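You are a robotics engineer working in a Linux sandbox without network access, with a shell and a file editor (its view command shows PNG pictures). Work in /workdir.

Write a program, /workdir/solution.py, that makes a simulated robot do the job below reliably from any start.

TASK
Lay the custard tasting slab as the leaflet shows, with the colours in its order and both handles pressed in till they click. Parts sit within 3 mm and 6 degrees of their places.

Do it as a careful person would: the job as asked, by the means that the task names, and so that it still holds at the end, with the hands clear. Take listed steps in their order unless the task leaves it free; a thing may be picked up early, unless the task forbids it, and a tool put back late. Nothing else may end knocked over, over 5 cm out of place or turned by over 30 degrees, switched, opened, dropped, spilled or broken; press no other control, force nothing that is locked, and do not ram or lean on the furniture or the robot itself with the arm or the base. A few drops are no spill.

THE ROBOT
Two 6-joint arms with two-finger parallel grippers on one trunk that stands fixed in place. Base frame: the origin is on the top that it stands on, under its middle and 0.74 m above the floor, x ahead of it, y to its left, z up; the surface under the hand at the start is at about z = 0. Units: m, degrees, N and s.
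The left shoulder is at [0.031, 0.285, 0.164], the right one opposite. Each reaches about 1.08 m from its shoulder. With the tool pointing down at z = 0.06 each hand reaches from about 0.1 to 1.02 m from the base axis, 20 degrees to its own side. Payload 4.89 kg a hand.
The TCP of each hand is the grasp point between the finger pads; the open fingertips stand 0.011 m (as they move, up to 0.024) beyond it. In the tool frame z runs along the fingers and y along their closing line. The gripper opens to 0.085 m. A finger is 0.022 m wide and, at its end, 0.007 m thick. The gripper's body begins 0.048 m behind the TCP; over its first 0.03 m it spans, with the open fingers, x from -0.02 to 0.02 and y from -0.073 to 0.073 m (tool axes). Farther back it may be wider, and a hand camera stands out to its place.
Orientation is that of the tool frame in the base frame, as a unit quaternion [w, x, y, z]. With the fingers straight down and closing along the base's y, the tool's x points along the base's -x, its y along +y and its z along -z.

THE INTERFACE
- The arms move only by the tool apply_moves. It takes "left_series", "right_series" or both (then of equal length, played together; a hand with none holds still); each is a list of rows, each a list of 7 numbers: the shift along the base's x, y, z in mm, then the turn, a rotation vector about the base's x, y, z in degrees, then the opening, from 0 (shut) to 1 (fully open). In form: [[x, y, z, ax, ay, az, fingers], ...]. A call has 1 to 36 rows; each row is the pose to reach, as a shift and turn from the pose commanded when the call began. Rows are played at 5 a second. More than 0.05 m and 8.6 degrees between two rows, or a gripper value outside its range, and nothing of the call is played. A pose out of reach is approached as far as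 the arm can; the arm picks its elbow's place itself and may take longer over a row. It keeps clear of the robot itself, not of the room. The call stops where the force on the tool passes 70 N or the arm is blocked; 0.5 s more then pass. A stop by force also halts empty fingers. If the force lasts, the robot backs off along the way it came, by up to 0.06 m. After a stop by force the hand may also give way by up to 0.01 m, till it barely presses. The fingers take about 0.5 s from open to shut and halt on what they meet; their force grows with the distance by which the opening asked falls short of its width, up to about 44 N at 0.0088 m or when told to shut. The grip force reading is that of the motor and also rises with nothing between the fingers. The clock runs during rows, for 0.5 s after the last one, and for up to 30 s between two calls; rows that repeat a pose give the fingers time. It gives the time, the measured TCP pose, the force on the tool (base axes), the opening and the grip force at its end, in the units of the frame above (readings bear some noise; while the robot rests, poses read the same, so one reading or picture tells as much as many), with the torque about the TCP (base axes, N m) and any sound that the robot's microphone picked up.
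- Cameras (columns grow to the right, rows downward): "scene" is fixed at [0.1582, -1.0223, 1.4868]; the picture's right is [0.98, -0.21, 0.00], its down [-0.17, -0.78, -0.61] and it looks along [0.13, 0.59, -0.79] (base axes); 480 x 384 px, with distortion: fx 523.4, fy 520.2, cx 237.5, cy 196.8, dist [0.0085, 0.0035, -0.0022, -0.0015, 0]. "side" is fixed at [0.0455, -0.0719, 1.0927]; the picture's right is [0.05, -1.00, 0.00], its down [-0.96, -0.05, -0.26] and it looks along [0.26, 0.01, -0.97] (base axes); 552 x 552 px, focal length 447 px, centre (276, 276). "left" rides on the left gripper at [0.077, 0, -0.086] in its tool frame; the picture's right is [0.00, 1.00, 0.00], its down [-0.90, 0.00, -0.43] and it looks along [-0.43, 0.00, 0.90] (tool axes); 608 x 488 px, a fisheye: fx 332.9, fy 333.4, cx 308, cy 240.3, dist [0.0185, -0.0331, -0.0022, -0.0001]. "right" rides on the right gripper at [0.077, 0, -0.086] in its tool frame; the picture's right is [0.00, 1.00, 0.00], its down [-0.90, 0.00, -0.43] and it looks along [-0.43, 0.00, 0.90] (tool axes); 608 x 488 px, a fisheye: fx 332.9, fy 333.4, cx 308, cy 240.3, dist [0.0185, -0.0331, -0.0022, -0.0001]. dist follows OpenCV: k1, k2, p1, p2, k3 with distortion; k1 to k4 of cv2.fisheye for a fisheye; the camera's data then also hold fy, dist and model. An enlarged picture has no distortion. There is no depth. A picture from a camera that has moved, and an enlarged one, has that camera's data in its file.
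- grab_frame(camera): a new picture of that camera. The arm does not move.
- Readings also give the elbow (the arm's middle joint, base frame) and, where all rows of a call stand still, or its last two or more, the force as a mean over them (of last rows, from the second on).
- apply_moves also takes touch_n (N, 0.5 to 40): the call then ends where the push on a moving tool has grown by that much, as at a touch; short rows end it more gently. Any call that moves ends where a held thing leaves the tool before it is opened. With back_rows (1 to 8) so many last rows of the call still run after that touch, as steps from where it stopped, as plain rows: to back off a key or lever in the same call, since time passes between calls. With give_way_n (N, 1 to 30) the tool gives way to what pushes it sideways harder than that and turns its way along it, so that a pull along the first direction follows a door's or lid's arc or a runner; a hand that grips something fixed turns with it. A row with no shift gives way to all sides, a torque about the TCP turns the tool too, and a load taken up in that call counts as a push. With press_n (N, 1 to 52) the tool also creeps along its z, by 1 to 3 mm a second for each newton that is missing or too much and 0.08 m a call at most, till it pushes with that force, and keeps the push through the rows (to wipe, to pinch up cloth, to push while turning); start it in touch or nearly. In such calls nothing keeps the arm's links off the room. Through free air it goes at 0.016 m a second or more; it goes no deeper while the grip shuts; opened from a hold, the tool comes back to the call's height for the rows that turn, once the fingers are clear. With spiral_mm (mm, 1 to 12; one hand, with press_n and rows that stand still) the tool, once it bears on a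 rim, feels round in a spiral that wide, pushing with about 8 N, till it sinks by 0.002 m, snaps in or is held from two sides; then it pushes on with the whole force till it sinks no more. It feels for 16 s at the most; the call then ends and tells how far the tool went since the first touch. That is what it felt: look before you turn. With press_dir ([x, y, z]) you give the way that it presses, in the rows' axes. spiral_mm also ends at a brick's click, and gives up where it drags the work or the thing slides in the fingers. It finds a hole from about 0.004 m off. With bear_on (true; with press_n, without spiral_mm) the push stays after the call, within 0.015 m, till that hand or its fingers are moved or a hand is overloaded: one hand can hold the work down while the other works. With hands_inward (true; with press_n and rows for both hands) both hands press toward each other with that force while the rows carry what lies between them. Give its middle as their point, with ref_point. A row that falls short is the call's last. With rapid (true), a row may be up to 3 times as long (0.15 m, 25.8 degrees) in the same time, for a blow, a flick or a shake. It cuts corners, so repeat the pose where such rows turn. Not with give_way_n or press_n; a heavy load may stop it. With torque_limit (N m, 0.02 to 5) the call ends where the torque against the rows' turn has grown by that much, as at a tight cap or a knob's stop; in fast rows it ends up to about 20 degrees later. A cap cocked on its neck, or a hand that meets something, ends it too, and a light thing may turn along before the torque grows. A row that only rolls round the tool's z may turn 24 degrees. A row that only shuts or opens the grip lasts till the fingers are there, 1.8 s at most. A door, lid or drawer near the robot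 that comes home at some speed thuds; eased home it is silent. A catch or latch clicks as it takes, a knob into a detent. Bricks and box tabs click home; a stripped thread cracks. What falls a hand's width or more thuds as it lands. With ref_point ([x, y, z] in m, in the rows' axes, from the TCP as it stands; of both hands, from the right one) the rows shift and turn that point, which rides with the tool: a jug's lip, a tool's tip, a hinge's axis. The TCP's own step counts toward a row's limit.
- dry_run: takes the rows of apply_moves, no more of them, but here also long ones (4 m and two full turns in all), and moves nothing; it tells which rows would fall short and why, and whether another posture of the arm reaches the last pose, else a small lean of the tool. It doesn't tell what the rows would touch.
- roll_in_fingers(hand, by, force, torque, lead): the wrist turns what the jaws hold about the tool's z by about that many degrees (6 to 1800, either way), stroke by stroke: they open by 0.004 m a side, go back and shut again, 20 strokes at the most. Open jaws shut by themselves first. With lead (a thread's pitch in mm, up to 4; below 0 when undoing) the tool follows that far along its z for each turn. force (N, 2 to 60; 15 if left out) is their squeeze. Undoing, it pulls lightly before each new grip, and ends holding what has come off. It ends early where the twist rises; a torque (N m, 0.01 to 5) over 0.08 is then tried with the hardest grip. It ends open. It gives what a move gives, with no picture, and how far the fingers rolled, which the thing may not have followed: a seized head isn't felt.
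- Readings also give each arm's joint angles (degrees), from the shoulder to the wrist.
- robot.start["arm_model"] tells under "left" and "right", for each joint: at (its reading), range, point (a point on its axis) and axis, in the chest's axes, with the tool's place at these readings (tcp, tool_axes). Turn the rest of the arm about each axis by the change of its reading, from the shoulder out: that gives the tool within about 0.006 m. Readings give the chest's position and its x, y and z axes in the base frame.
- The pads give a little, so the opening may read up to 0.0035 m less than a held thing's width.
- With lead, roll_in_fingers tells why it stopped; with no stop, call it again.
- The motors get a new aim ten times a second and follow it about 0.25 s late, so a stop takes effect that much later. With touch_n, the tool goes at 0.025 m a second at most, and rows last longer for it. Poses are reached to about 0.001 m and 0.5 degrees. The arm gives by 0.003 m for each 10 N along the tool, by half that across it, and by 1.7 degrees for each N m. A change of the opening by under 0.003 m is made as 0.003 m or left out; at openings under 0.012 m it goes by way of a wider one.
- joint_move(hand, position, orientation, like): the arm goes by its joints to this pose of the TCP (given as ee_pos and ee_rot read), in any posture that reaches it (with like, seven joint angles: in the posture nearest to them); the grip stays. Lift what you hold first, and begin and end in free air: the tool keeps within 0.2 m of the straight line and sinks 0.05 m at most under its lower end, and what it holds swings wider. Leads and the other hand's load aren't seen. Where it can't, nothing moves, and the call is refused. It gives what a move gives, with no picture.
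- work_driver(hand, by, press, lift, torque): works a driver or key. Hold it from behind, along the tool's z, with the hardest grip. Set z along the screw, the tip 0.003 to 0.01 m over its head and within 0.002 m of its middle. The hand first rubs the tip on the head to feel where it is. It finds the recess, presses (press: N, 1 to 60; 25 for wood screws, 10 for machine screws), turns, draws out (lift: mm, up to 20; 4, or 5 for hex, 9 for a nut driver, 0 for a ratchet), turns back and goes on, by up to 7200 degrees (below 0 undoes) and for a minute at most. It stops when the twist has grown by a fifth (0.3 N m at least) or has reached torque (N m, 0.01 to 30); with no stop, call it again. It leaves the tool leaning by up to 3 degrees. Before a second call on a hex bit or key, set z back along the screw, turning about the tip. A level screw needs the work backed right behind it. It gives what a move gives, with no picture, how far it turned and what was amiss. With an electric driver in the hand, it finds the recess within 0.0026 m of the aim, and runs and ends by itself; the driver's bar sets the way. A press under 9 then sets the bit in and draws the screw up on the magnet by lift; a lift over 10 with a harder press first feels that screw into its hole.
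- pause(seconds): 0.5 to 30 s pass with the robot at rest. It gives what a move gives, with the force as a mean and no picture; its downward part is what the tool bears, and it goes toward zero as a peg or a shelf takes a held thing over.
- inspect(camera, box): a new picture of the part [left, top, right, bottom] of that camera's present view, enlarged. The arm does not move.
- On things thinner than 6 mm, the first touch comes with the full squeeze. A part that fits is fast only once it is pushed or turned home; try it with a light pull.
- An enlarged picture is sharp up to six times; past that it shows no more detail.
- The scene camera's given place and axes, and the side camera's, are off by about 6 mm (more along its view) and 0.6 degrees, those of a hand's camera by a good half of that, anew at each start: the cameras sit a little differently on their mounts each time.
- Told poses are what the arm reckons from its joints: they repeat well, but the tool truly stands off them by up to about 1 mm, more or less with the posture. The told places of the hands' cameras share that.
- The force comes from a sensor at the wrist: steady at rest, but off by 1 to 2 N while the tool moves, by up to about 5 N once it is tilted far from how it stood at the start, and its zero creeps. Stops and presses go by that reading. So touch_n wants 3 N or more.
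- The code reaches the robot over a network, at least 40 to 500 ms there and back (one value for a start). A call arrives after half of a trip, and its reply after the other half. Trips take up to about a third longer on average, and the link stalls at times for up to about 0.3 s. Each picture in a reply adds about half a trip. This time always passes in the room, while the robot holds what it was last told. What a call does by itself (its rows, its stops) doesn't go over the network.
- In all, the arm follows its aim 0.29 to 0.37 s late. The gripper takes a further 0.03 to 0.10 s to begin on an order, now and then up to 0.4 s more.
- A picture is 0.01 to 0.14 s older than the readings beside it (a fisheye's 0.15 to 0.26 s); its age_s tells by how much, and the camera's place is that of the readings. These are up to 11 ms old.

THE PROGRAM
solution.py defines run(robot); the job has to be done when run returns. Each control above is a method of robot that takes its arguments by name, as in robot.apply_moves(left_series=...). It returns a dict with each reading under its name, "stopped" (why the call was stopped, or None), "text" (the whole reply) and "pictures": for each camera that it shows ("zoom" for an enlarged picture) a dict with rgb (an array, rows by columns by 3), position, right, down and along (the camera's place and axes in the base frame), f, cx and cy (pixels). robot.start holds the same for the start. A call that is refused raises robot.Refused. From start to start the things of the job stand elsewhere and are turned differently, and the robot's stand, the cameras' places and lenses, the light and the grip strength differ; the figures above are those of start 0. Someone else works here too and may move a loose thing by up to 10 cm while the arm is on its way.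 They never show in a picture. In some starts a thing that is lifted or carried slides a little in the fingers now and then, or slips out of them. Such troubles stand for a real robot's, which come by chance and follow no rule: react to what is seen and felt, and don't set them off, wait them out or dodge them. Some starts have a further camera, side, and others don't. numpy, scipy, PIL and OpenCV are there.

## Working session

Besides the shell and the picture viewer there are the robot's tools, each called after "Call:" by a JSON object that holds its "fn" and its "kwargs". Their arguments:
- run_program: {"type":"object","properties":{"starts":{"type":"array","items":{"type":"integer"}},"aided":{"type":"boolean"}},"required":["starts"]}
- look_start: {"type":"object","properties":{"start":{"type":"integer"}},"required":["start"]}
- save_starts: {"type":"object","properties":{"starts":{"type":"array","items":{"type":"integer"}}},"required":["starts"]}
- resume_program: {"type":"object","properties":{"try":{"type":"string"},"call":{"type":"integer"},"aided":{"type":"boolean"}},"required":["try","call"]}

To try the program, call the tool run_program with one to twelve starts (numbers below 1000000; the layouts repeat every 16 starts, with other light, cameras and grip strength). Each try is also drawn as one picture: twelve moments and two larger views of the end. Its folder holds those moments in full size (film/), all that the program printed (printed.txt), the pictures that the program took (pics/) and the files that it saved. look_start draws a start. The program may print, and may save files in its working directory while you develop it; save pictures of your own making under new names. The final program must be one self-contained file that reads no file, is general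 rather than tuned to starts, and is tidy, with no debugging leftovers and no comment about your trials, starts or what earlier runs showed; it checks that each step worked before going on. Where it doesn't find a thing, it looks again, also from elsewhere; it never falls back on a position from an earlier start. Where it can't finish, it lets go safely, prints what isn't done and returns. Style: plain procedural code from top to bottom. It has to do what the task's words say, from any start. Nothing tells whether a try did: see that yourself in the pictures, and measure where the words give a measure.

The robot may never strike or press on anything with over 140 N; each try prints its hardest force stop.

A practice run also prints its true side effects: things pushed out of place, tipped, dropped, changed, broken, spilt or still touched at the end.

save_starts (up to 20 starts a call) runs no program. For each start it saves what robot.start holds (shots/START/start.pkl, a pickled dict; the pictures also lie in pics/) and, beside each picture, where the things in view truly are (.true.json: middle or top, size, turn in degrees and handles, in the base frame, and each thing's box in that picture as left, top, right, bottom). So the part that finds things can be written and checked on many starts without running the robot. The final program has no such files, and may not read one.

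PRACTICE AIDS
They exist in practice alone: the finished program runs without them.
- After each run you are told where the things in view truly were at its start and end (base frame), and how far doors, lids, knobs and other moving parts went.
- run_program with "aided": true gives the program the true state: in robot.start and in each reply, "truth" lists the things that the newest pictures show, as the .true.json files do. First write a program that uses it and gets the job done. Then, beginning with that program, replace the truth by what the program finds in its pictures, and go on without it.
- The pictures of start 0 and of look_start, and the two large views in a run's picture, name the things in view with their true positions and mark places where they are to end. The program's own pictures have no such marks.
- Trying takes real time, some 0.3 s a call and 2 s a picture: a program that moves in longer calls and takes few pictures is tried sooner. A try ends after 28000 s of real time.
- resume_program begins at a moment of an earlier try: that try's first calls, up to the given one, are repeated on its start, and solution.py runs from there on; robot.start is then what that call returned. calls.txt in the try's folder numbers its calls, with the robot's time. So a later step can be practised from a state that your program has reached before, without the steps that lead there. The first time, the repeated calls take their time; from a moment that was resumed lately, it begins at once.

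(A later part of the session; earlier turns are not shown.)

```bash
cd /workdir && cat src/c_models.py
```

```text
# ---------------------------------------------------------------- the shapes of the things, drawn in millimetres
# A part's frame has the axes that the slab has once the part is in place: x to the right, y to the back, z up.

UPRIGHT = np.eye(4)


def lathe(*profile, at=(0, 0), sides=32):
    a = np.arange(sides) * 2 * np.pi / sides
    return np.vstack([np.c_[at[0] + r * np.cos(a), at[1] + r * np.sin(a), np.full(sides, z)] for r, z in profile])


def block(xs, ys, zs):
    return np.array(list(itertools.product(xs, ys, zs)), float)


def span(middle, size):
    return middle - size / 2, middle + size / 2


def surface(vertices):
    """Points all over a convex solid, and the normals there."""
    hull = ConvexHull(vertices)
    faces = vertices[hull.simplices]
    areas = np.linalg.norm(np.cross(faces[:, 1] - faces[:, 0], faces[:, 2] - faces[:, 0]), axis=1)
    chosen = rng.choice(len(faces), int(hull.area / MM ** 2), p=areas / areas.sum())
    return np.einsum('nk,nkd->nd', rng.dirichlet([1, 1, 1], len(chosen)), faces[chosen]), hull.equations[chosen, :3]


def thinned(points, spacing):
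    return points[np.unique(np.round(points / spacing), axis=0, return_index=True)[1]]


def shape(name, solids, marks=(), rests=(UPRIGHT,)):
    """A union of convex solids, each with its colour; marks are level patches on them, rests the ways it can lie."""
    pieces = [(vertices * MM, colour) for vertices, colour in [*solids, *marks]]
    planes = [np.unique(ConvexHull(vertices).equations.round(7), axis=0) for vertices, _ in pieces[:len(solids)]]
    points, normals = zip(*(surface(vertices) for vertices, _ in pieces[:len(solids)]))
    skins = [thinned(np.vstack([vertices, some]), 3 * MM) for (vertices, _), some in zip(pieces, points)]
    colours = np.repeat([colour for _, colour in solids], [len(some) for some in points]).astype(object)
    points, normals = np.vstack(points), np.vstack(normals)
    for sides in planes:
        colours[((points + normals * MM / 2) @ sides[:, :3].T + sides[:, 3] < 0).all(1)] = None
    for vertices, colour in pieces[len(solids):]:
        sides = ConvexHull(vertices[:, :2]).equations
        colours[(np.abs(points[:, 2] - vertices[0, 2]) < MM / 2) & (points[:, :2] @ sides[:, :2].T + sides[:, 2] < 0).all(1)] = colour
    chosen = {colour: rng.choice(np.flatnonzero(colours == colour), 60 + int(np.sum(colours == colour) / 500))
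              for colour in dict.fromkeys(c for _, c in pieces if c != 'fixture')}
    corners = np.vstack([vertices for vertices, _ in pieces])
    middle = (corners.min(0) + corners.max(0)) / 2
    return Record(name=name, pieces=pieces, planes=np.vstack(planes), firsts=np.cumsum([0] + [len(p) for p in planes[:-1]]),
                  skins=skins, skin=np.vstack(skins), corners=thinned(corners[ConvexHull(corners).vertices], 3 * MM),
                  middle=middle, radius=np.linalg.norm(corners - middle, axis=1).max(), rests=rests,
                  loose=name not in ('slab', 'board', 'leaflet', 'post'),
                  probes={colour: (points[some], normals[some]) for colour, some in chosen.items()})


def handle_shape():
    circle = lathe((4.5, 0), sides=12)
    rings = [np.c_[circle[:, 0], 28 + (12 + circle[:, 1]) * np.sin(a), -12 + (12 + circle[:, 1]) * np.cos(a)]
             for a in np.linspace(0, np.pi / 2, 5)]
    half = [np.vstack(pair) for pair in zip(rings, rings[1:])]
    half += [lathe(*profile, at=(0, 40), sides=12) for profile in
             (((4.5, -12), (4.5, -32)), ((6.6, -32), (6.6, -36)), ((3, -36), (3, -44.5), (1.5, -47.5)))]
    flip = np.array([1, -1, 1])
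    solids = [np.vstack([rings[0], rings[0] * flip]), *half, *(v * flip for v in half)]
    return shape('handle', [(v, 'gold') for v in solids], rests=(turn(Y, 90), UPRIGHT))


def spoon_shape():
    bowl = lathe((1, -1.4), (0.85, 0.8), (0.55, 2.3), (0.1, 3), sides=20)[:, [0, 2, 1]] * (10.5, 1, 14.8) + (0, 0, 40.3)
    return shape('spoon', [(lathe((3.4, -54.5), (4.4, -53.5), (4.4, 5.5), (3, 7), sides=16), 'brown'),
                           (lathe((1.3, 7), (1.3, 27), sides=8), 'steel'), (bowl, 'steel')],
                 rests=(turn(X, -90), turn(X, 90), UPRIGHT))


SLAB_TOP, BOARD_TOP = 22, 9
POT_XS, POT_Y, SLOT_Y, BACK_Y = (-105, -35, 35, 105), -4, -64, 58
SPOON_XS, HANDLE_XS = (-115, -58, 58, 115), (-162, 162)
FLAVOURS = ('yellow', 'brown', 'pink', 'green')

SLAB = shape('slab', [(block(span(0, 356), span(0, 170), (-SLAB_TOP, 0)), 'marble')], [
    *((lathe((28, 0), at=(x, POT_Y)), 'dark') for x in POT_XS),
    *((block(span(x, 48.5), span(SLOT_Y, 7), [0]), 'dark') for x in POT_XS),
    *((lathe((6.5, 0), at=(x, BACK_Y)), 'dark') for x in SPOON_XS), (lathe((18.25, 0), at=(0, BACK_Y)), 'dark'),
    *((lathe((5, 0), at=(x, y)), 'dark') for x in HANDLE_XS for y in (-40, 40))])
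HANDLE, SPOON = handle_shape(), spoon_shape()
POTS = {c: shape(c + ' pot', [(lathe((25, 0), (28.1, 31), (28.2, 35), (27.4, 36)), c)], [(lathe((24.5, 36)), 'custard')],
                 (UPRIGHT, turn(X, 88))) for c in FLAVOURS}
TAGS = {c: shape(c + ' tag', [(block(span(0, 43.6), span(0, 3), (0.4, 35.6)), c)], rests=(UPRIGHT, turn(X, 90))) for c in FLAVOURS}
LID = shape('lid', [(lathe((8, 20), (8, 28.3), (6.2, 30)), 'gold'), (lathe((4.6, 13), (4.6, 20), sides=16), 'gold'),
                    (lathe((23.5, 0), (28, 7), (28, 8.4), (15, 13)), 'glass')], rests=(UPRIGHT, turn(X, 135)))
SHAKER = shape('shaker', [(lathe((15.7, 0), (15.7, 48)), 'blue'), (lathe((16.3, 48), (16.3, 55.6), (12.5, 61.2)), 'steel')],
               rests=(UPRIGHT, turn(X, 90)))

PLANK = (block(span(0, 235), span(0, 320), (0, BOARD_TOP)), 'wood')
HOLDERS = list(itertools.product((40, 90), (-140, -60)))
BOARDS = {'left': shape('board', [PLANK]), 'right': shape('board', [
    PLANK, *((lathe((8.3, BOARD_TOP), (8.3, 21), at=at, sides=12), 'fixture') for at in HOLDERS),
    *((block(span(x, 36), span(y + side, 5), (BOARD_TOP, 17)), 'fixture')
      for x in (-90, -25) for y in (-135, -75) for side in (-4.5, 4.5)),
    *((block(span(x + side, 5), span(y, 8), (BOARD_TOP, 26)), 'fixture')
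      for x in (-79.5, -26.5, 26.5, 79.5) for y in (42.5, 101) for side in (-7, 7))])}
SHEET = shift(z=5.5) @ turn(X, 60)
LEAFLET = shape('leaflet', [(apply(SHEET, block(span(0, 422), (0, 301), (-2, 0))), 'paper')])

POST = shape('post', [(lathe((76, 0), (76, 60), (62, 100), (62, 225), sides=20), 'dark')])
```

```bash
cd /workdir && cat src/d_vision.py
```

```text
# ---------------------------------------------------------------- fitting shapes to pictures

STEPS = 20


def make_view(hand, picture, hands):
    """An enlarged picture with its camera; hands holds each hand's pose and opening as it was taken."""
    told = pose(picture['position'], np.array([picture['right'], picture['down'], picture['along']]).T)
    light = cv2.GaussianBlur((picture['rgb'].astype(np.float32) / 255) ** 2.2, (0, 0), 0.7)
    return Record(hand=hand, told=told, pose=told @ state.mount[hand], f=picture['f'], light=light, hands=hands, maps={},
                  centre=np.array([picture['cx'], picture['cy']]) - 0.5)


def project(view, points):
    local = (points - view.pose[:3, 3]) @ view.pose[:3, :3]
    return local[..., :2] / np.maximum(local[..., 2:], 0.01) * view.f + view.centre


def sample(image, pixels, border=cv2.BORDER_CONSTANT):
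    """The image at rows of pixels; not a number outside it."""
    return cv2.remap(image, np.float32(pixels), None, cv2.INTER_LINEAR, borderMode=border, borderValue=(np.nan,) * 4)


def crossings(points, eye, planes, firsts):
    """Where the lines from the points (0) to the eye (1) enter and leave each convex solid."""
    depth = points @ planes[:, :3].T + planes[:, 3]
    rate = depth - (planes[:, :3] @ eye + planes[:, 3]) + 1e-12
    at = depth / rate
    return (np.maximum.reduceat(np.where(rate > 0, at, -9), firsts, axis=1),
            np.minimum.reduceat(np.where(rate < 0, at, 9), firsts, axis=1))


def hidden(view, points, thing):
    """Which points the hands and the other things hide."""
    eye, result = view.pose[:3, 3], np.zeros(len(points), bool)
    for T, gap in view.hands.values():
        low, high, _ = gripper(gap)
        a, b = apply(inverse(T), points)[:, None], apply(inverse(T), eye)
        near, far = (low - MM / 2 - a) / (b - a), (high + MM / 2 - a) / (b - a)
        enter, leave = np.minimum(near, far).max(2), np.maximum(near, far).min(2)
        result |= ((leave > np.maximum(enter, 0)) & (enter < 0.8)).any(1)
    rays = unit(points - eye)
    for other in state.things:
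        if other is not thing and other.pose is not None:
            near = np.linalg.norm(np.cross(apply(other.pose, other.shape.middle) - eye, rays), axis=1) < other.shape.radius
            if near.any():
                back = inverse(other.pose)
                enter, leave = crossings(apply(back, points[near]), apply(back, eye), other.shape.planes, other.shape.firsts)
                result[near] |= (leave > np.maximum(enter, 0.008)).any(1)
    return result


def outline(view, thing, T):
    """Points along the thing's visible outlines, with their outward normals in the picture and their colours."""
    form, eye = thing.shape, view.pose[:3, 3]
    scale = np.linalg.norm(apply(T, form.middle) - eye) / view.f
    spacing = max(4, (form.radius / 30) / scale)
    points, normals, owners = [], [], []
    for index, (vertices, _) in enumerate(form.pieces):
        world = apply(T, vertices)
        pixels = project(view, world)
        loop = cv2.convexHull(np.float32(pixels), returnPoints=False)[:, 0]
        loop = np.append(loop, loop[0])
        sides = np.diff(pixels[loop], axis=0)
        run = np.append(0, np.cumsum(np.hypot(*sides.T) + 1e-9))
        at = np.arange(min(spacing, run[-1]) / 2, run[-1], spacing)[:400]
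        side = np.searchsorted(run, at) - 1
        share = ((at - run[side]) / (run[side + 1] - run[side]))[:, None]
        points.append(world[loop[side]] * (1 - share) + world[loop[side + 1]] * share)
        normals.append(unit(sides[side, ::-1] * (1, -1)))
        owners.append(np.full(len(at), index))
    points, normals, owners = np.vstack(points), np.vstack(normals), np.concatenate(owners)
    colours = np.array([colour for _, colour in form.pieces])
    solids = colours[:len(form.firsts)]
    beside = points + 0.3 * MM * normals @ view.pose[:3, :2].T
    enter, leave = crossings(apply(inverse(T), beside), apply(inverse(T), eye), form.planes, form.firsts)
    covered = (leave > enter) & ((colours[owners, None] == solids) | ((leave > 0.008) & (solids != 'glass')))
    shown = ~covered.any(1)
    shown[shown] = ~hidden(view, points[shown], thing)
    return points[shown], normals[shown], colours[owners[shown]]


def edge_profiles(view, thing, T, reach):
    """Lines across the thing's outlines: their points, directions and steps, and along each the marks of an edge."""
    points, normals, colours = outline(view, thing, T)
    pixels = project(view, points)
    inside = ((pixels > 3) & (pixels < np.array(view.light.shape[1::-1]) - 4)).all(1)
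    if not inside.any():
        return None
    points, normals, colours, pixels = points[inside], normals[inside], colours[inside], pixels[inside]
    scale = (points - view.pose[:3, 3]) @ view.pose[:3, 2] / view.f
    step = np.maximum(max(reach / STEPS, MM / 8) / scale, 0.5)[:, None, None]
    lines = pixels[:, None] + np.arange(-STEPS - 6, STEPS + 7)[:, None] * step * normals[:, None]
    along = normals[:, None, ::-1] * (1, -1) * 1.5
    light = sum(sample(view.light, lines + k * along, cv2.BORDER_REPLICATE) for k in (-1, 0, 1)) / 3
    rise = light[:, 8:-4] - light[:, 4:-8]
    change = rise / (cv2.blur(light, (13, 1))[:, 6:-6] + 0.01)
    shade = change.mean(2)
    contrast = np.sqrt(shade ** 2 + 6 * ((change - shade[..., None]) ** 2).sum(2))
    score = contrast / (contrast + 0.3) * ((colours != 'dark')[:, None] | (shade > 0))
    for colour in set(colours) & set(TINTS) - {'dark', 'marble', 'paper'}:
        chance = cv2.blur(sample(colour_map(view, colour), lines[colours == colour], cv2.BORDER_REPLICATE), (5, 1))
        drop = np.clip(chance[:, 2:-10] - chance[:, 10:-2], -0.2, 0.5)
        score[colours == colour] *= 0.8 + 0.4 * drop if colour in ('steel', 'glass') else 0.35 + 1.3 * drop
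    across = np.c_[normals, -(normals * (pixels - view.centre)).sum(1) / view.f] @ view.pose[:3, :3].T
    return points, across, step.ravel() * scale, score, np.linalg.norm(rise, axis=2)


def all_profiles(views, thing, T, reach):
    found = [profiles for profiles in (edge_profiles(view, thing, T, reach) for view in views) if profiles]
    return [np.concatenate(column) for column in zip(*found)] if sum(len(f[0]) for f in found) >= 12 else None


def nearest_edges(steps, score, rise, reach):
    """For each line, the offset of its likeliest edge and that edge's score."""
    places, row = np.arange(-STEPS, STEPS + 1), np.arange(len(score))
    best = np.argmax(score * np.exp(-0.7 * (places / np.maximum(reach / steps, 4)[:, None]) ** 2), axis=1).clip(4, 2 * STEPS - 4)
    steepest = np.argmax(rise[row[:, None], best[:, None] + np.arange(-3, 4)], axis=1) - 3
    sharp = np.abs(steepest) < 3
    before, top, after = (np.where(sharp, rise[row, best + steepest + k], score[row, best + k]) for k in (-1, 0, 1))
    between = np.clip((before - after) / (before - 2 * top + after - 1e-9), -1, 1) / 2
    return (places[best] + steepest * sharp + between) * steps, score[row, best]


def boldest_step(rows, steps, score, reach, stiffness, pull):
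    """The change of pose that puts the most edge under the outlines, found by narrowing random trials."""
    mean, spread = np.zeros(6), np.linalg.inv(stiffness + rows.T @ rows / len(rows) * 12 / reach ** 2)
    padded, row = np.pad(score, ((0, 0), (1, 1))), np.arange(len(rows))
    for _ in range(10):
        trials = np.vstack([mean, np.zeros(6), rng.multivariate_normal(mean, spread, 200, method='eigh')])
        places = np.clip(trials @ rows.T / steps + STEPS + 1.5, 0, 2 * STEPS + 2).astype(int)
        merit = padded[row, places].mean(1) - 0.004 * ((trials - pull) @ stiffness * (trials - pull)).sum(1)
        best = trials[np.argsort(-merit)[:16]]
        mean, spread = best.mean(0), 0.3 * spread + 0.7 * np.cov(best.T)
    return best[0]


def robust_step(rows, offsets, score, reach, stiffness, pull):
    """The change of the unknowns that best explains the edges' offsets, against a spring toward pull."""
    step, trust = np.zeros(rows.shape[1]), np.clip(score / 0.3, 0, 1) ** 2
    for spread in reach * np.array([0.8, 0.5, 0.35, 0.25]):
        weights = trust / (1 + ((offsets - rows @ step) / max(spread, 0.4 * MM)) ** 2) ** 2 / (0.8 * MM) ** 2
        step = np.linalg.solve((rows.T * weights) @ rows + stiffness, (rows.T * weights) @ offsets + stiffness @ pull)
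    return step


def springs(millimetres, degrees, axes=np.eye(3)):
    """The stiffness of a belief in a pose that is unsure by so much along and about the axes."""
    both = np.kron(np.eye(2), axes)
    return both @ np.diag(np.r_[np.ones(3) * millimetres * MM, np.ones(3) * np.radians(degrees)] ** -2.0) @ both.T


def fit(thing, views, guess, stiffness, reaches=(6, 3), pivot=None):
    """The pose near the guess at which the thing's outlines lie on the pictures' edges, and the share of them that do."""
    T, pivot = guess, shift(*(thing.shape.middle if pivot is None else pivot))
    for turn_number, reach in enumerate(np.array([*reaches, 1.5, 1]) * MM):
        profiles = all_profiles(views, thing, T, reach)
        if profiles is None:
            return guess, 0.0
        points, across, steps, score, rise = profiles
        rows = np.c_[across, np.cross(points - (T @ pivot)[:3, 3], across)]
        offset, rotation = difference(T @ pivot, guess @ pivot)
        pull = np.r_[offset, np.radians(rotation)]
        if turn_number < len(reaches):
            step = boldest_step(rows, steps, score, reach, stiffness, pull)
        else:
            offsets, score = nearest_edges(steps, score, rise, reach)
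            step = robust_step(rows, offsets, score, reach, stiffness, pull)
        T = displaced(T @ pivot, step[:3], np.degrees(step[3:])) @ inverse(pivot)
    return T, float(np.mean((np.abs(offsets - rows @ step) < np.maximum(0.6 * MM, 2.5 * steps)) * np.clip(score / 0.3, 0, 1)))


def calibrate(hand, views, slab):
    """Fits the camera's place on the hand and the slab's pose together; gives the share of outlines that agree."""
    stiffness = np.zeros((12, 12))
    stiffness[:6, :6], stiffness[6:, 6:] = springs((50, 50, 0.5), (0.1, 0.1, 20)), springs(5, 0.6)
    for reach in np.array([8, 5, 3, 2, 1.3, 1]) * MM:
        found = []
        for view in views:
            profiles = all_profiles([view], slab, slab.pose, 1.5 * reach)
            if profiles is None:
                return 0.0
            (points, across), axes = profiles[:2], view.pose[:3, :3]
            found.append(np.c_[across, np.cross(points - slab.pose[:3, 3], across), -across @ axes,
                               -np.cross(points - view.pose[:3, 3], across) @ axes, np.transpose(nearest_edges(*profiles[2:], reach))])
        found = np.vstack(found)
        offset, rotation = difference(state.mount[hand], np.eye(4))
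        pull = np.r_[0, 0, SLAB_TOP * MM - slab.pose[2, 3], cross(slab.pose[:3, 2], Z), offset, np.radians(rotation)]
        step = robust_step(found[:, :12], found[:, 12], found[:, 13], reach, stiffness, pull)
        slab.pose = displaced(slab.pose, step[:3], np.degrees(step[3:6]))
        state.mount[hand] = state.mount[hand] @ displaced(np.eye(4), step[6:9], np.degrees(step[9:]))
        for view in views:
            view.pose = view.told @ state.mount[hand]
    return float(np.mean(np.abs(found[:, 12]) < 0.6 * MM))
```

```bash
cd /workdir && cat src/e_search.py
```

```text
# ---------------------------------------------------------------- finding things by their colours
# A tint is the mean and the spread of three mixes of log red, green and blue against the marble: warmth, purple, level.

MIXES = np.float32([[0.5, 0, -0.5], [0.64, -1, 0.36], [0, 1, 0]])
TINTS = {'wood': ((0.54, 0.04, -1.0), (0.13, 0.045, 0.65)), 'table': ((-0.06, -0.37, -0.85), (0.12, 0.07, 0.65)),
         'marble': ((0, 0, -0.1), (0.07, 0.03, 0.45)), 'dark': ((0.21, 0.09, -2.5), (0.1, 0.04, 0.45)),
         'paper': ((0.2, -0.01, -0.6), (0.1, 0.04, 0.5)), 'gold': ((1.2, -0.3, -1.2), (0.35, 0.11, 0.9)),
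         'custard': ((1.28, -0.17, -1.2), (0.28, 0.17, 0.7)), 'yellow': ((0.93, -0.32, -0.5), (0.17, 0.09, 0.65)),
         'brown': ((0.66, 0.21, -2.05), (0.24, 0.065, 0.6)), 'pink': ((0.53, 1.1, -1.7), (0.15, 0.32, 0.7)),
         'green': ((0.55, -0.77, -0.85), (0.15, 0.17, 0.6)), 'blue': ((-0.3, 0, -2.0), (0.35, 0.1, 0.5)),
         'steel': ((0, 0.01, -0.5), (0.19, 0.06, 0.9)), 'glass': ((0.04, -0.07, -0.4), (0.16, 0.08, 0.75))}
LOOK_ALIKE = ({'gold', 'custard'}, {'gold', 'yellow'}, {'marble', 'steel', 'glass'}, {'paper', 'steel', 'glass'},
              {'blue', 'steel'}, {'blue', 'dark'}, {'wood', 'dark'}, {'wood', 'paper'})
UNSEEN = 0.18
ON_TABLE = springs((20, 20, 0.5), (0.1, 0.1, 10))


def colour_map(view, colour):
    """For each pixel, the chance that it shows the colour."""
    if not view.maps:
        features, likely = cv2.split((np.log(view.light + 0.003) - np.float32(state.white[view.hand])) @ MIXES.T), {}
        for name, (means, spreads) in TINTS.items():
            off = sum(((feature - mean) / spread) ** 2 for feature, mean, spread in zip(features, means, spreads))
            likely[name] = (1 + off / 8) ** -5.5 * ((3 if name in ('wood', 'table') else 1) / float(np.prod(spreads)))
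        for name in TINTS:
            rivals = sum(likely[other] for other in TINTS if other == name or not any({name, other} <= a for a in LOOK_ALIKE))
            view.maps[name] = np.uint8(255 * likely[name] / (rivals + 0.02))
    return view.maps[colour] / np.float32(255)


def colour_clues(view, thing):
    """The maps of the thing's colours, without the fingers, the other known things and wide dull patches."""
    T, gap = view.hands[view.hand]
    low, high, _ = gripper(gap)
    solids = [apply(T, block(*zip(a, b))) for a, b in zip(low[:8], high[:8])]
    for other in state.things:
        if other is not thing and other.pose is not None:
            solids += [apply(other.pose, vertices) for vertices, colour in other.shape.pieces if colour not in ('marble', 'wood', 'fixture')]
    explained = np.zeros(view.light.shape[:2], np.uint8)
    for vertices in solids:
        if ((vertices - view.pose[:3, 3]) @ view.pose[:3, 2] > 0.01).all():
            cv2.fillConvexPoly(explained, cv2.convexHull(np.int32(project(view, vertices).round())), 1)
    explained = cv2.dilate(explained, np.ones((3, 3))) > 0
    clues, around = {}, (int(0.12 / view.pose[2, 3] * view.f),) * 2
    for colour in thing.shape.probes:
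        chance = cv2.GaussianBlur(np.where(explained, np.float32(UNSEEN), colour_map(view, colour)), (0, 0), 1.5)
        clues[colour] = np.maximum(chance - cv2.blur(chance, around), 0) if colour in ('brown', 'blue', 'steel') else chance
    return clues


def colour_score(form, views, clues, poses):
    """For each pose, how well the pictures show the shape's colours there."""
    scores = []
    for colour, (points, normals) in form.probes.items():
        found = weight = 0
        for view, maps in zip(views, clues):
            local = np.float32(inverse(view.pose) @ poses)
            axes, origin = local[:, :3, :3], local[:, :3, 3:]
            seen = axes @ np.float32(points.T) + origin
            pixels = (seen[:, :2] / np.maximum(seen[:, 2:], 0.01) * view.f).transpose(0, 2, 1) + view.centre
            facing = np.maximum(0, -unit((origin * axes).sum(1)) @ np.float32(normals.T))
            values = sample(maps[colour], pixels)
            facing = np.where(np.isnan(values), 0.3 * facing, facing)
            found, weight = found + (facing * np.nan_to_num(values, nan=UNSEEN)).sum(1), weight + facing.sum(1)
        scores.append((found + UNSEEN / 5) / (weight + 0.2))
    return np.sqrt(scores[0] * np.mean(scores, axis=0))


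def random_turns(spreads, count):
    return Rotation.from_rotvec(rng.normal(size=(count, 3)) * spreads, degrees=True).as_matrix()


def lowest(form, poses):
    return (poses[:, 2, :3] @ form.corners.T).min(1) + poses[:, 2, 3]


def random_poses(form, view, clue, rest, count):
    """Resting poses that put some point of the shape on some pixel of its main colour."""
    chances = np.float64(clue.ravel() * (clue.ravel() > 0.45)) + 1e-9
    rows, columns = np.unravel_index(rng.choice(clue.size, count, p=chances / chances.sum()), clue.shape)
    rays = np.c_[(np.c_[columns, rows] - view.centre) / view.f, np.ones(count)] @ view.pose[:3, :3].T
    loose, poses = form.loose, np.tile(np.eye(4), (count, 1, 1))
    poses[:, :3, :3] = random_turns((0, 0, 999), count) @ random_turns((6 * loose, 6 * loose, 0), count) @ rest[:3, :3]
    points = next(iter(form.probes.values()))[0]
    anchors = np.einsum('nij,nj->ni', poses[:, :3, :3], points[rng.integers(len(points), size=count)])
    heights = anchors[:, 2] - lowest(form, poses) + loose * rng.choice([0, 9, 9, 14, 20], count) * MM
    poses[:, :3, 3] = view.pose[:3, 3] + rays * ((heights - view.pose[2, 3]) / np.minimum(rays[:, 2], -0.1))[:, None] - anchors
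    return poses


def oddness(form, poses, rest):
    """A penalty for floating, sunk and tilted poses, and for those off the table."""
    middles = poses[:, :3] @ np.append(form.middle, 1)
    return (40 * np.maximum(0, np.abs(lowest(form, poses) - 0.024) - 0.026) + 0.6 * (1 - poses[:, 2, :3] @ rest[2, :3])
            + (np.abs(middles[:, :2] - (0.41, 0.04)) > (0.3, 0.66)).any(1))


def best_distinct(form, poses, scores, count, spacing):
    """The indices of the best poses, of which no two put the shape in nearly the same place."""
    order = np.argsort(-scores)
    marks = poses[order, :3] @ np.c_[[form.middle, form.middle + Z * form.radius / 2], [1, 1]].T
    chosen = []
    while len(order) and len(chosen) < count:
        chosen.append(order[0])
        apart = np.abs(marks - marks[0]).max((1, 2)) > spacing
        order, marks = order[apart], marks[apart]
    return chosen


def likely_poses(form, views, clues, count):
    """For each way of resting, up to so many poses at which the shape's colours show in the pictures."""
    found = []
    for rest in form.rests:
        poses = np.vstack([random_poses(form, view, next(iter(maps.values())), rest, 6000 // len(views))
                           for view, maps in zip(views, clues)])
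        scores = colour_score(form, views, clues, poses) - oddness(form, poses, rest)
        poses = poses[best_distinct(form, poses, scores, 8 * count, form.radius / 4)]
        for step in np.geomspace(0.12, 0.012, 18):
            trials = np.repeat(poses, 10, axis=0)
            freedom = (np.arange(len(trials)) % 10 > 0)[:, None] * step
            middles = trials[:, :3] @ np.append(form.middle, 1)
            middles += rng.normal(size=middles.shape) * freedom * (1, 1, form.loose) * form.radius * 0.7
            trials[:, :3, :3] = random_turns(freedom * (form.loose, form.loose, 1) * 60, len(trials)) @ trials[:, :3, :3]
            trials[:, :3, 3] = middles - trials[:, :3, :3] @ form.middle
            scores = (colour_score(form, views, clues, trials) - oddness(form, trials, rest)).reshape(-1, 10)
            poses = trials[np.arange(len(poses)) * 10 + scores.argmax(1)]
        scores = scores.max(1)
        found += [poses[i] for i in best_distinct(form, poses, scores, count, form.radius / 3) if scores[i] > 0.22]
    return found


def sightings(thing, views, T):
    """In how many of the views most of the thing shows."""
    points = apply(T, thing.shape.corners)
    inside = [(np.abs(project(view, points) - view.light.shape[0] / 2) < view.light.shape[0] / 2).all(1) for view in views]
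    return sum(np.mean(some & ~hidden(view, points, thing)) > 0.45 for view, some in zip(views, inside))


def clashes(form, T):
    """Whether a known part already fills much of that place."""
    skins = [apply(other.pose, other.shape.skin) for other in state.things if other.pose is not None and other.shape.loose]
    return bool(skins) and np.mean(cKDTree(np.vstack(skins)).query(apply(T, form.skin))[0] < 3 * MM) > 0.3


def find(things, views):
    """Looks in the views for things of one shape and gives poses to those that it finds."""
    thing, form = things[0], things[0].shape
    clues, found = [colour_clues(view, thing) for view in views], []
    guesses = likely_poses(form, views, clues, len(things) + 2)
    for guess in guesses if form.loose else guesses + [T @ turn(Z, 180) for T in guesses]:
        T, support = fit(thing, views, guess, *((springs(5, 12), (8, 3)) if form.loose else (ON_TABLE, (24, 8))))
        colour = colour_score(form, views, clues, T[None])[0]
        if support > (0.7 if form.loose else 0.55) and colour > 0.28 and sightings(thing, views, T) >= min(2, len(views)):
            found.append((support * (1 + colour), T))
    for _, T in sorted(found, key=lambda entry: -entry[0]):
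        missing = [thing for thing in things if thing.pose is None]
        if missing and not (form.loose and clashes(form, T)):
            missing[0].pose = T


def take_white(hand, views, slab):
    """Takes the marble, or while the slab is not found the palest pixels, as that camera's white."""
    if slab.pose is None:
        light = views[0].light[::4, ::4].reshape(-1, 3)
        light = light[np.argsort(light.min(1))][int(0.9 * len(light)):int(0.97 * len(light))]
    else:
        points, normals = SLAB.probes['marble']
        points = apply(slab.pose, points[normals[:, 2] > 0.9])
        light = np.vstack([sample(view.light, project(view, points)[None])[0] for view in views])
        light = light[light.max(1) <= max(0.93, np.nanpercentile(light.max(1), 15))]
    state.white[hand] = np.log(np.median(light, axis=0) + 0.003)
    for view in views:
        view.maps.clear()


def table_edge(views, starts, outward):
    """How far outward the table's green is seen to go, from these starting points."""
    grid = starts[:, None] + np.arange(0, 0.4, 0.005)[:, None] * outward
    chances = np.array([sample(colour_map(view, 'table'), project(view, grid)) for view in views])
    green = cv2.blur(np.nan_to_num(chances).max(0), (5, 1)) > 0.5
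    return np.percentile([line[np.flatnonzero(row).max(initial=0)] @ outward for line, row in zip(grid, green)], 70)


def find_leaflet(leaflet, view):
    """The paper takes the colour of the light, so it is found by its edges alone."""
    guesses = [shift(x, y) @ turn(Z, -90) for x in np.arange(0.44, 0.65, 0.04) for y in np.arange(-0.2, 0.25, 0.04)]
    T, support = max((fit(leaflet, [view], guess, springs((20, 20, 0.3), (0.1, 0.1, 3)), (30, 8)) for guess in guesses
                      if sightings(leaflet, [view], guess)), key=lambda found: found[1], default=(None, 0))
    leaflet.pose = T if support > 0.7 else None


def read_order(view, leaflet):
    """The flavours from left to right, as the leaflet's two pictures of the tags show them."""
    patch = block(np.arange(-5, 6), np.arange(-4, 5), [0])
    shown = np.zeros((4, 4))
    for place, height in itertools.product(range(4), (42.7, 143.1)):
        points = apply(SHEET, patch + (-37 + 20.6 * place, height - 4.4 * place, 0)) * MM
        pixels = project(view, apply(leaflet.pose, points))[None]
        shown[place] += [np.nan_to_num(sample(colour_map(view, flavour), pixels)).mean() / 2 for flavour in FLAVOURS]
    order = linear_sum_assignment(-shown)[1]
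    return [FLAVOURS[i] for i in order] if np.sort(shown[range(4), order])[1] > 0.25 else None
```

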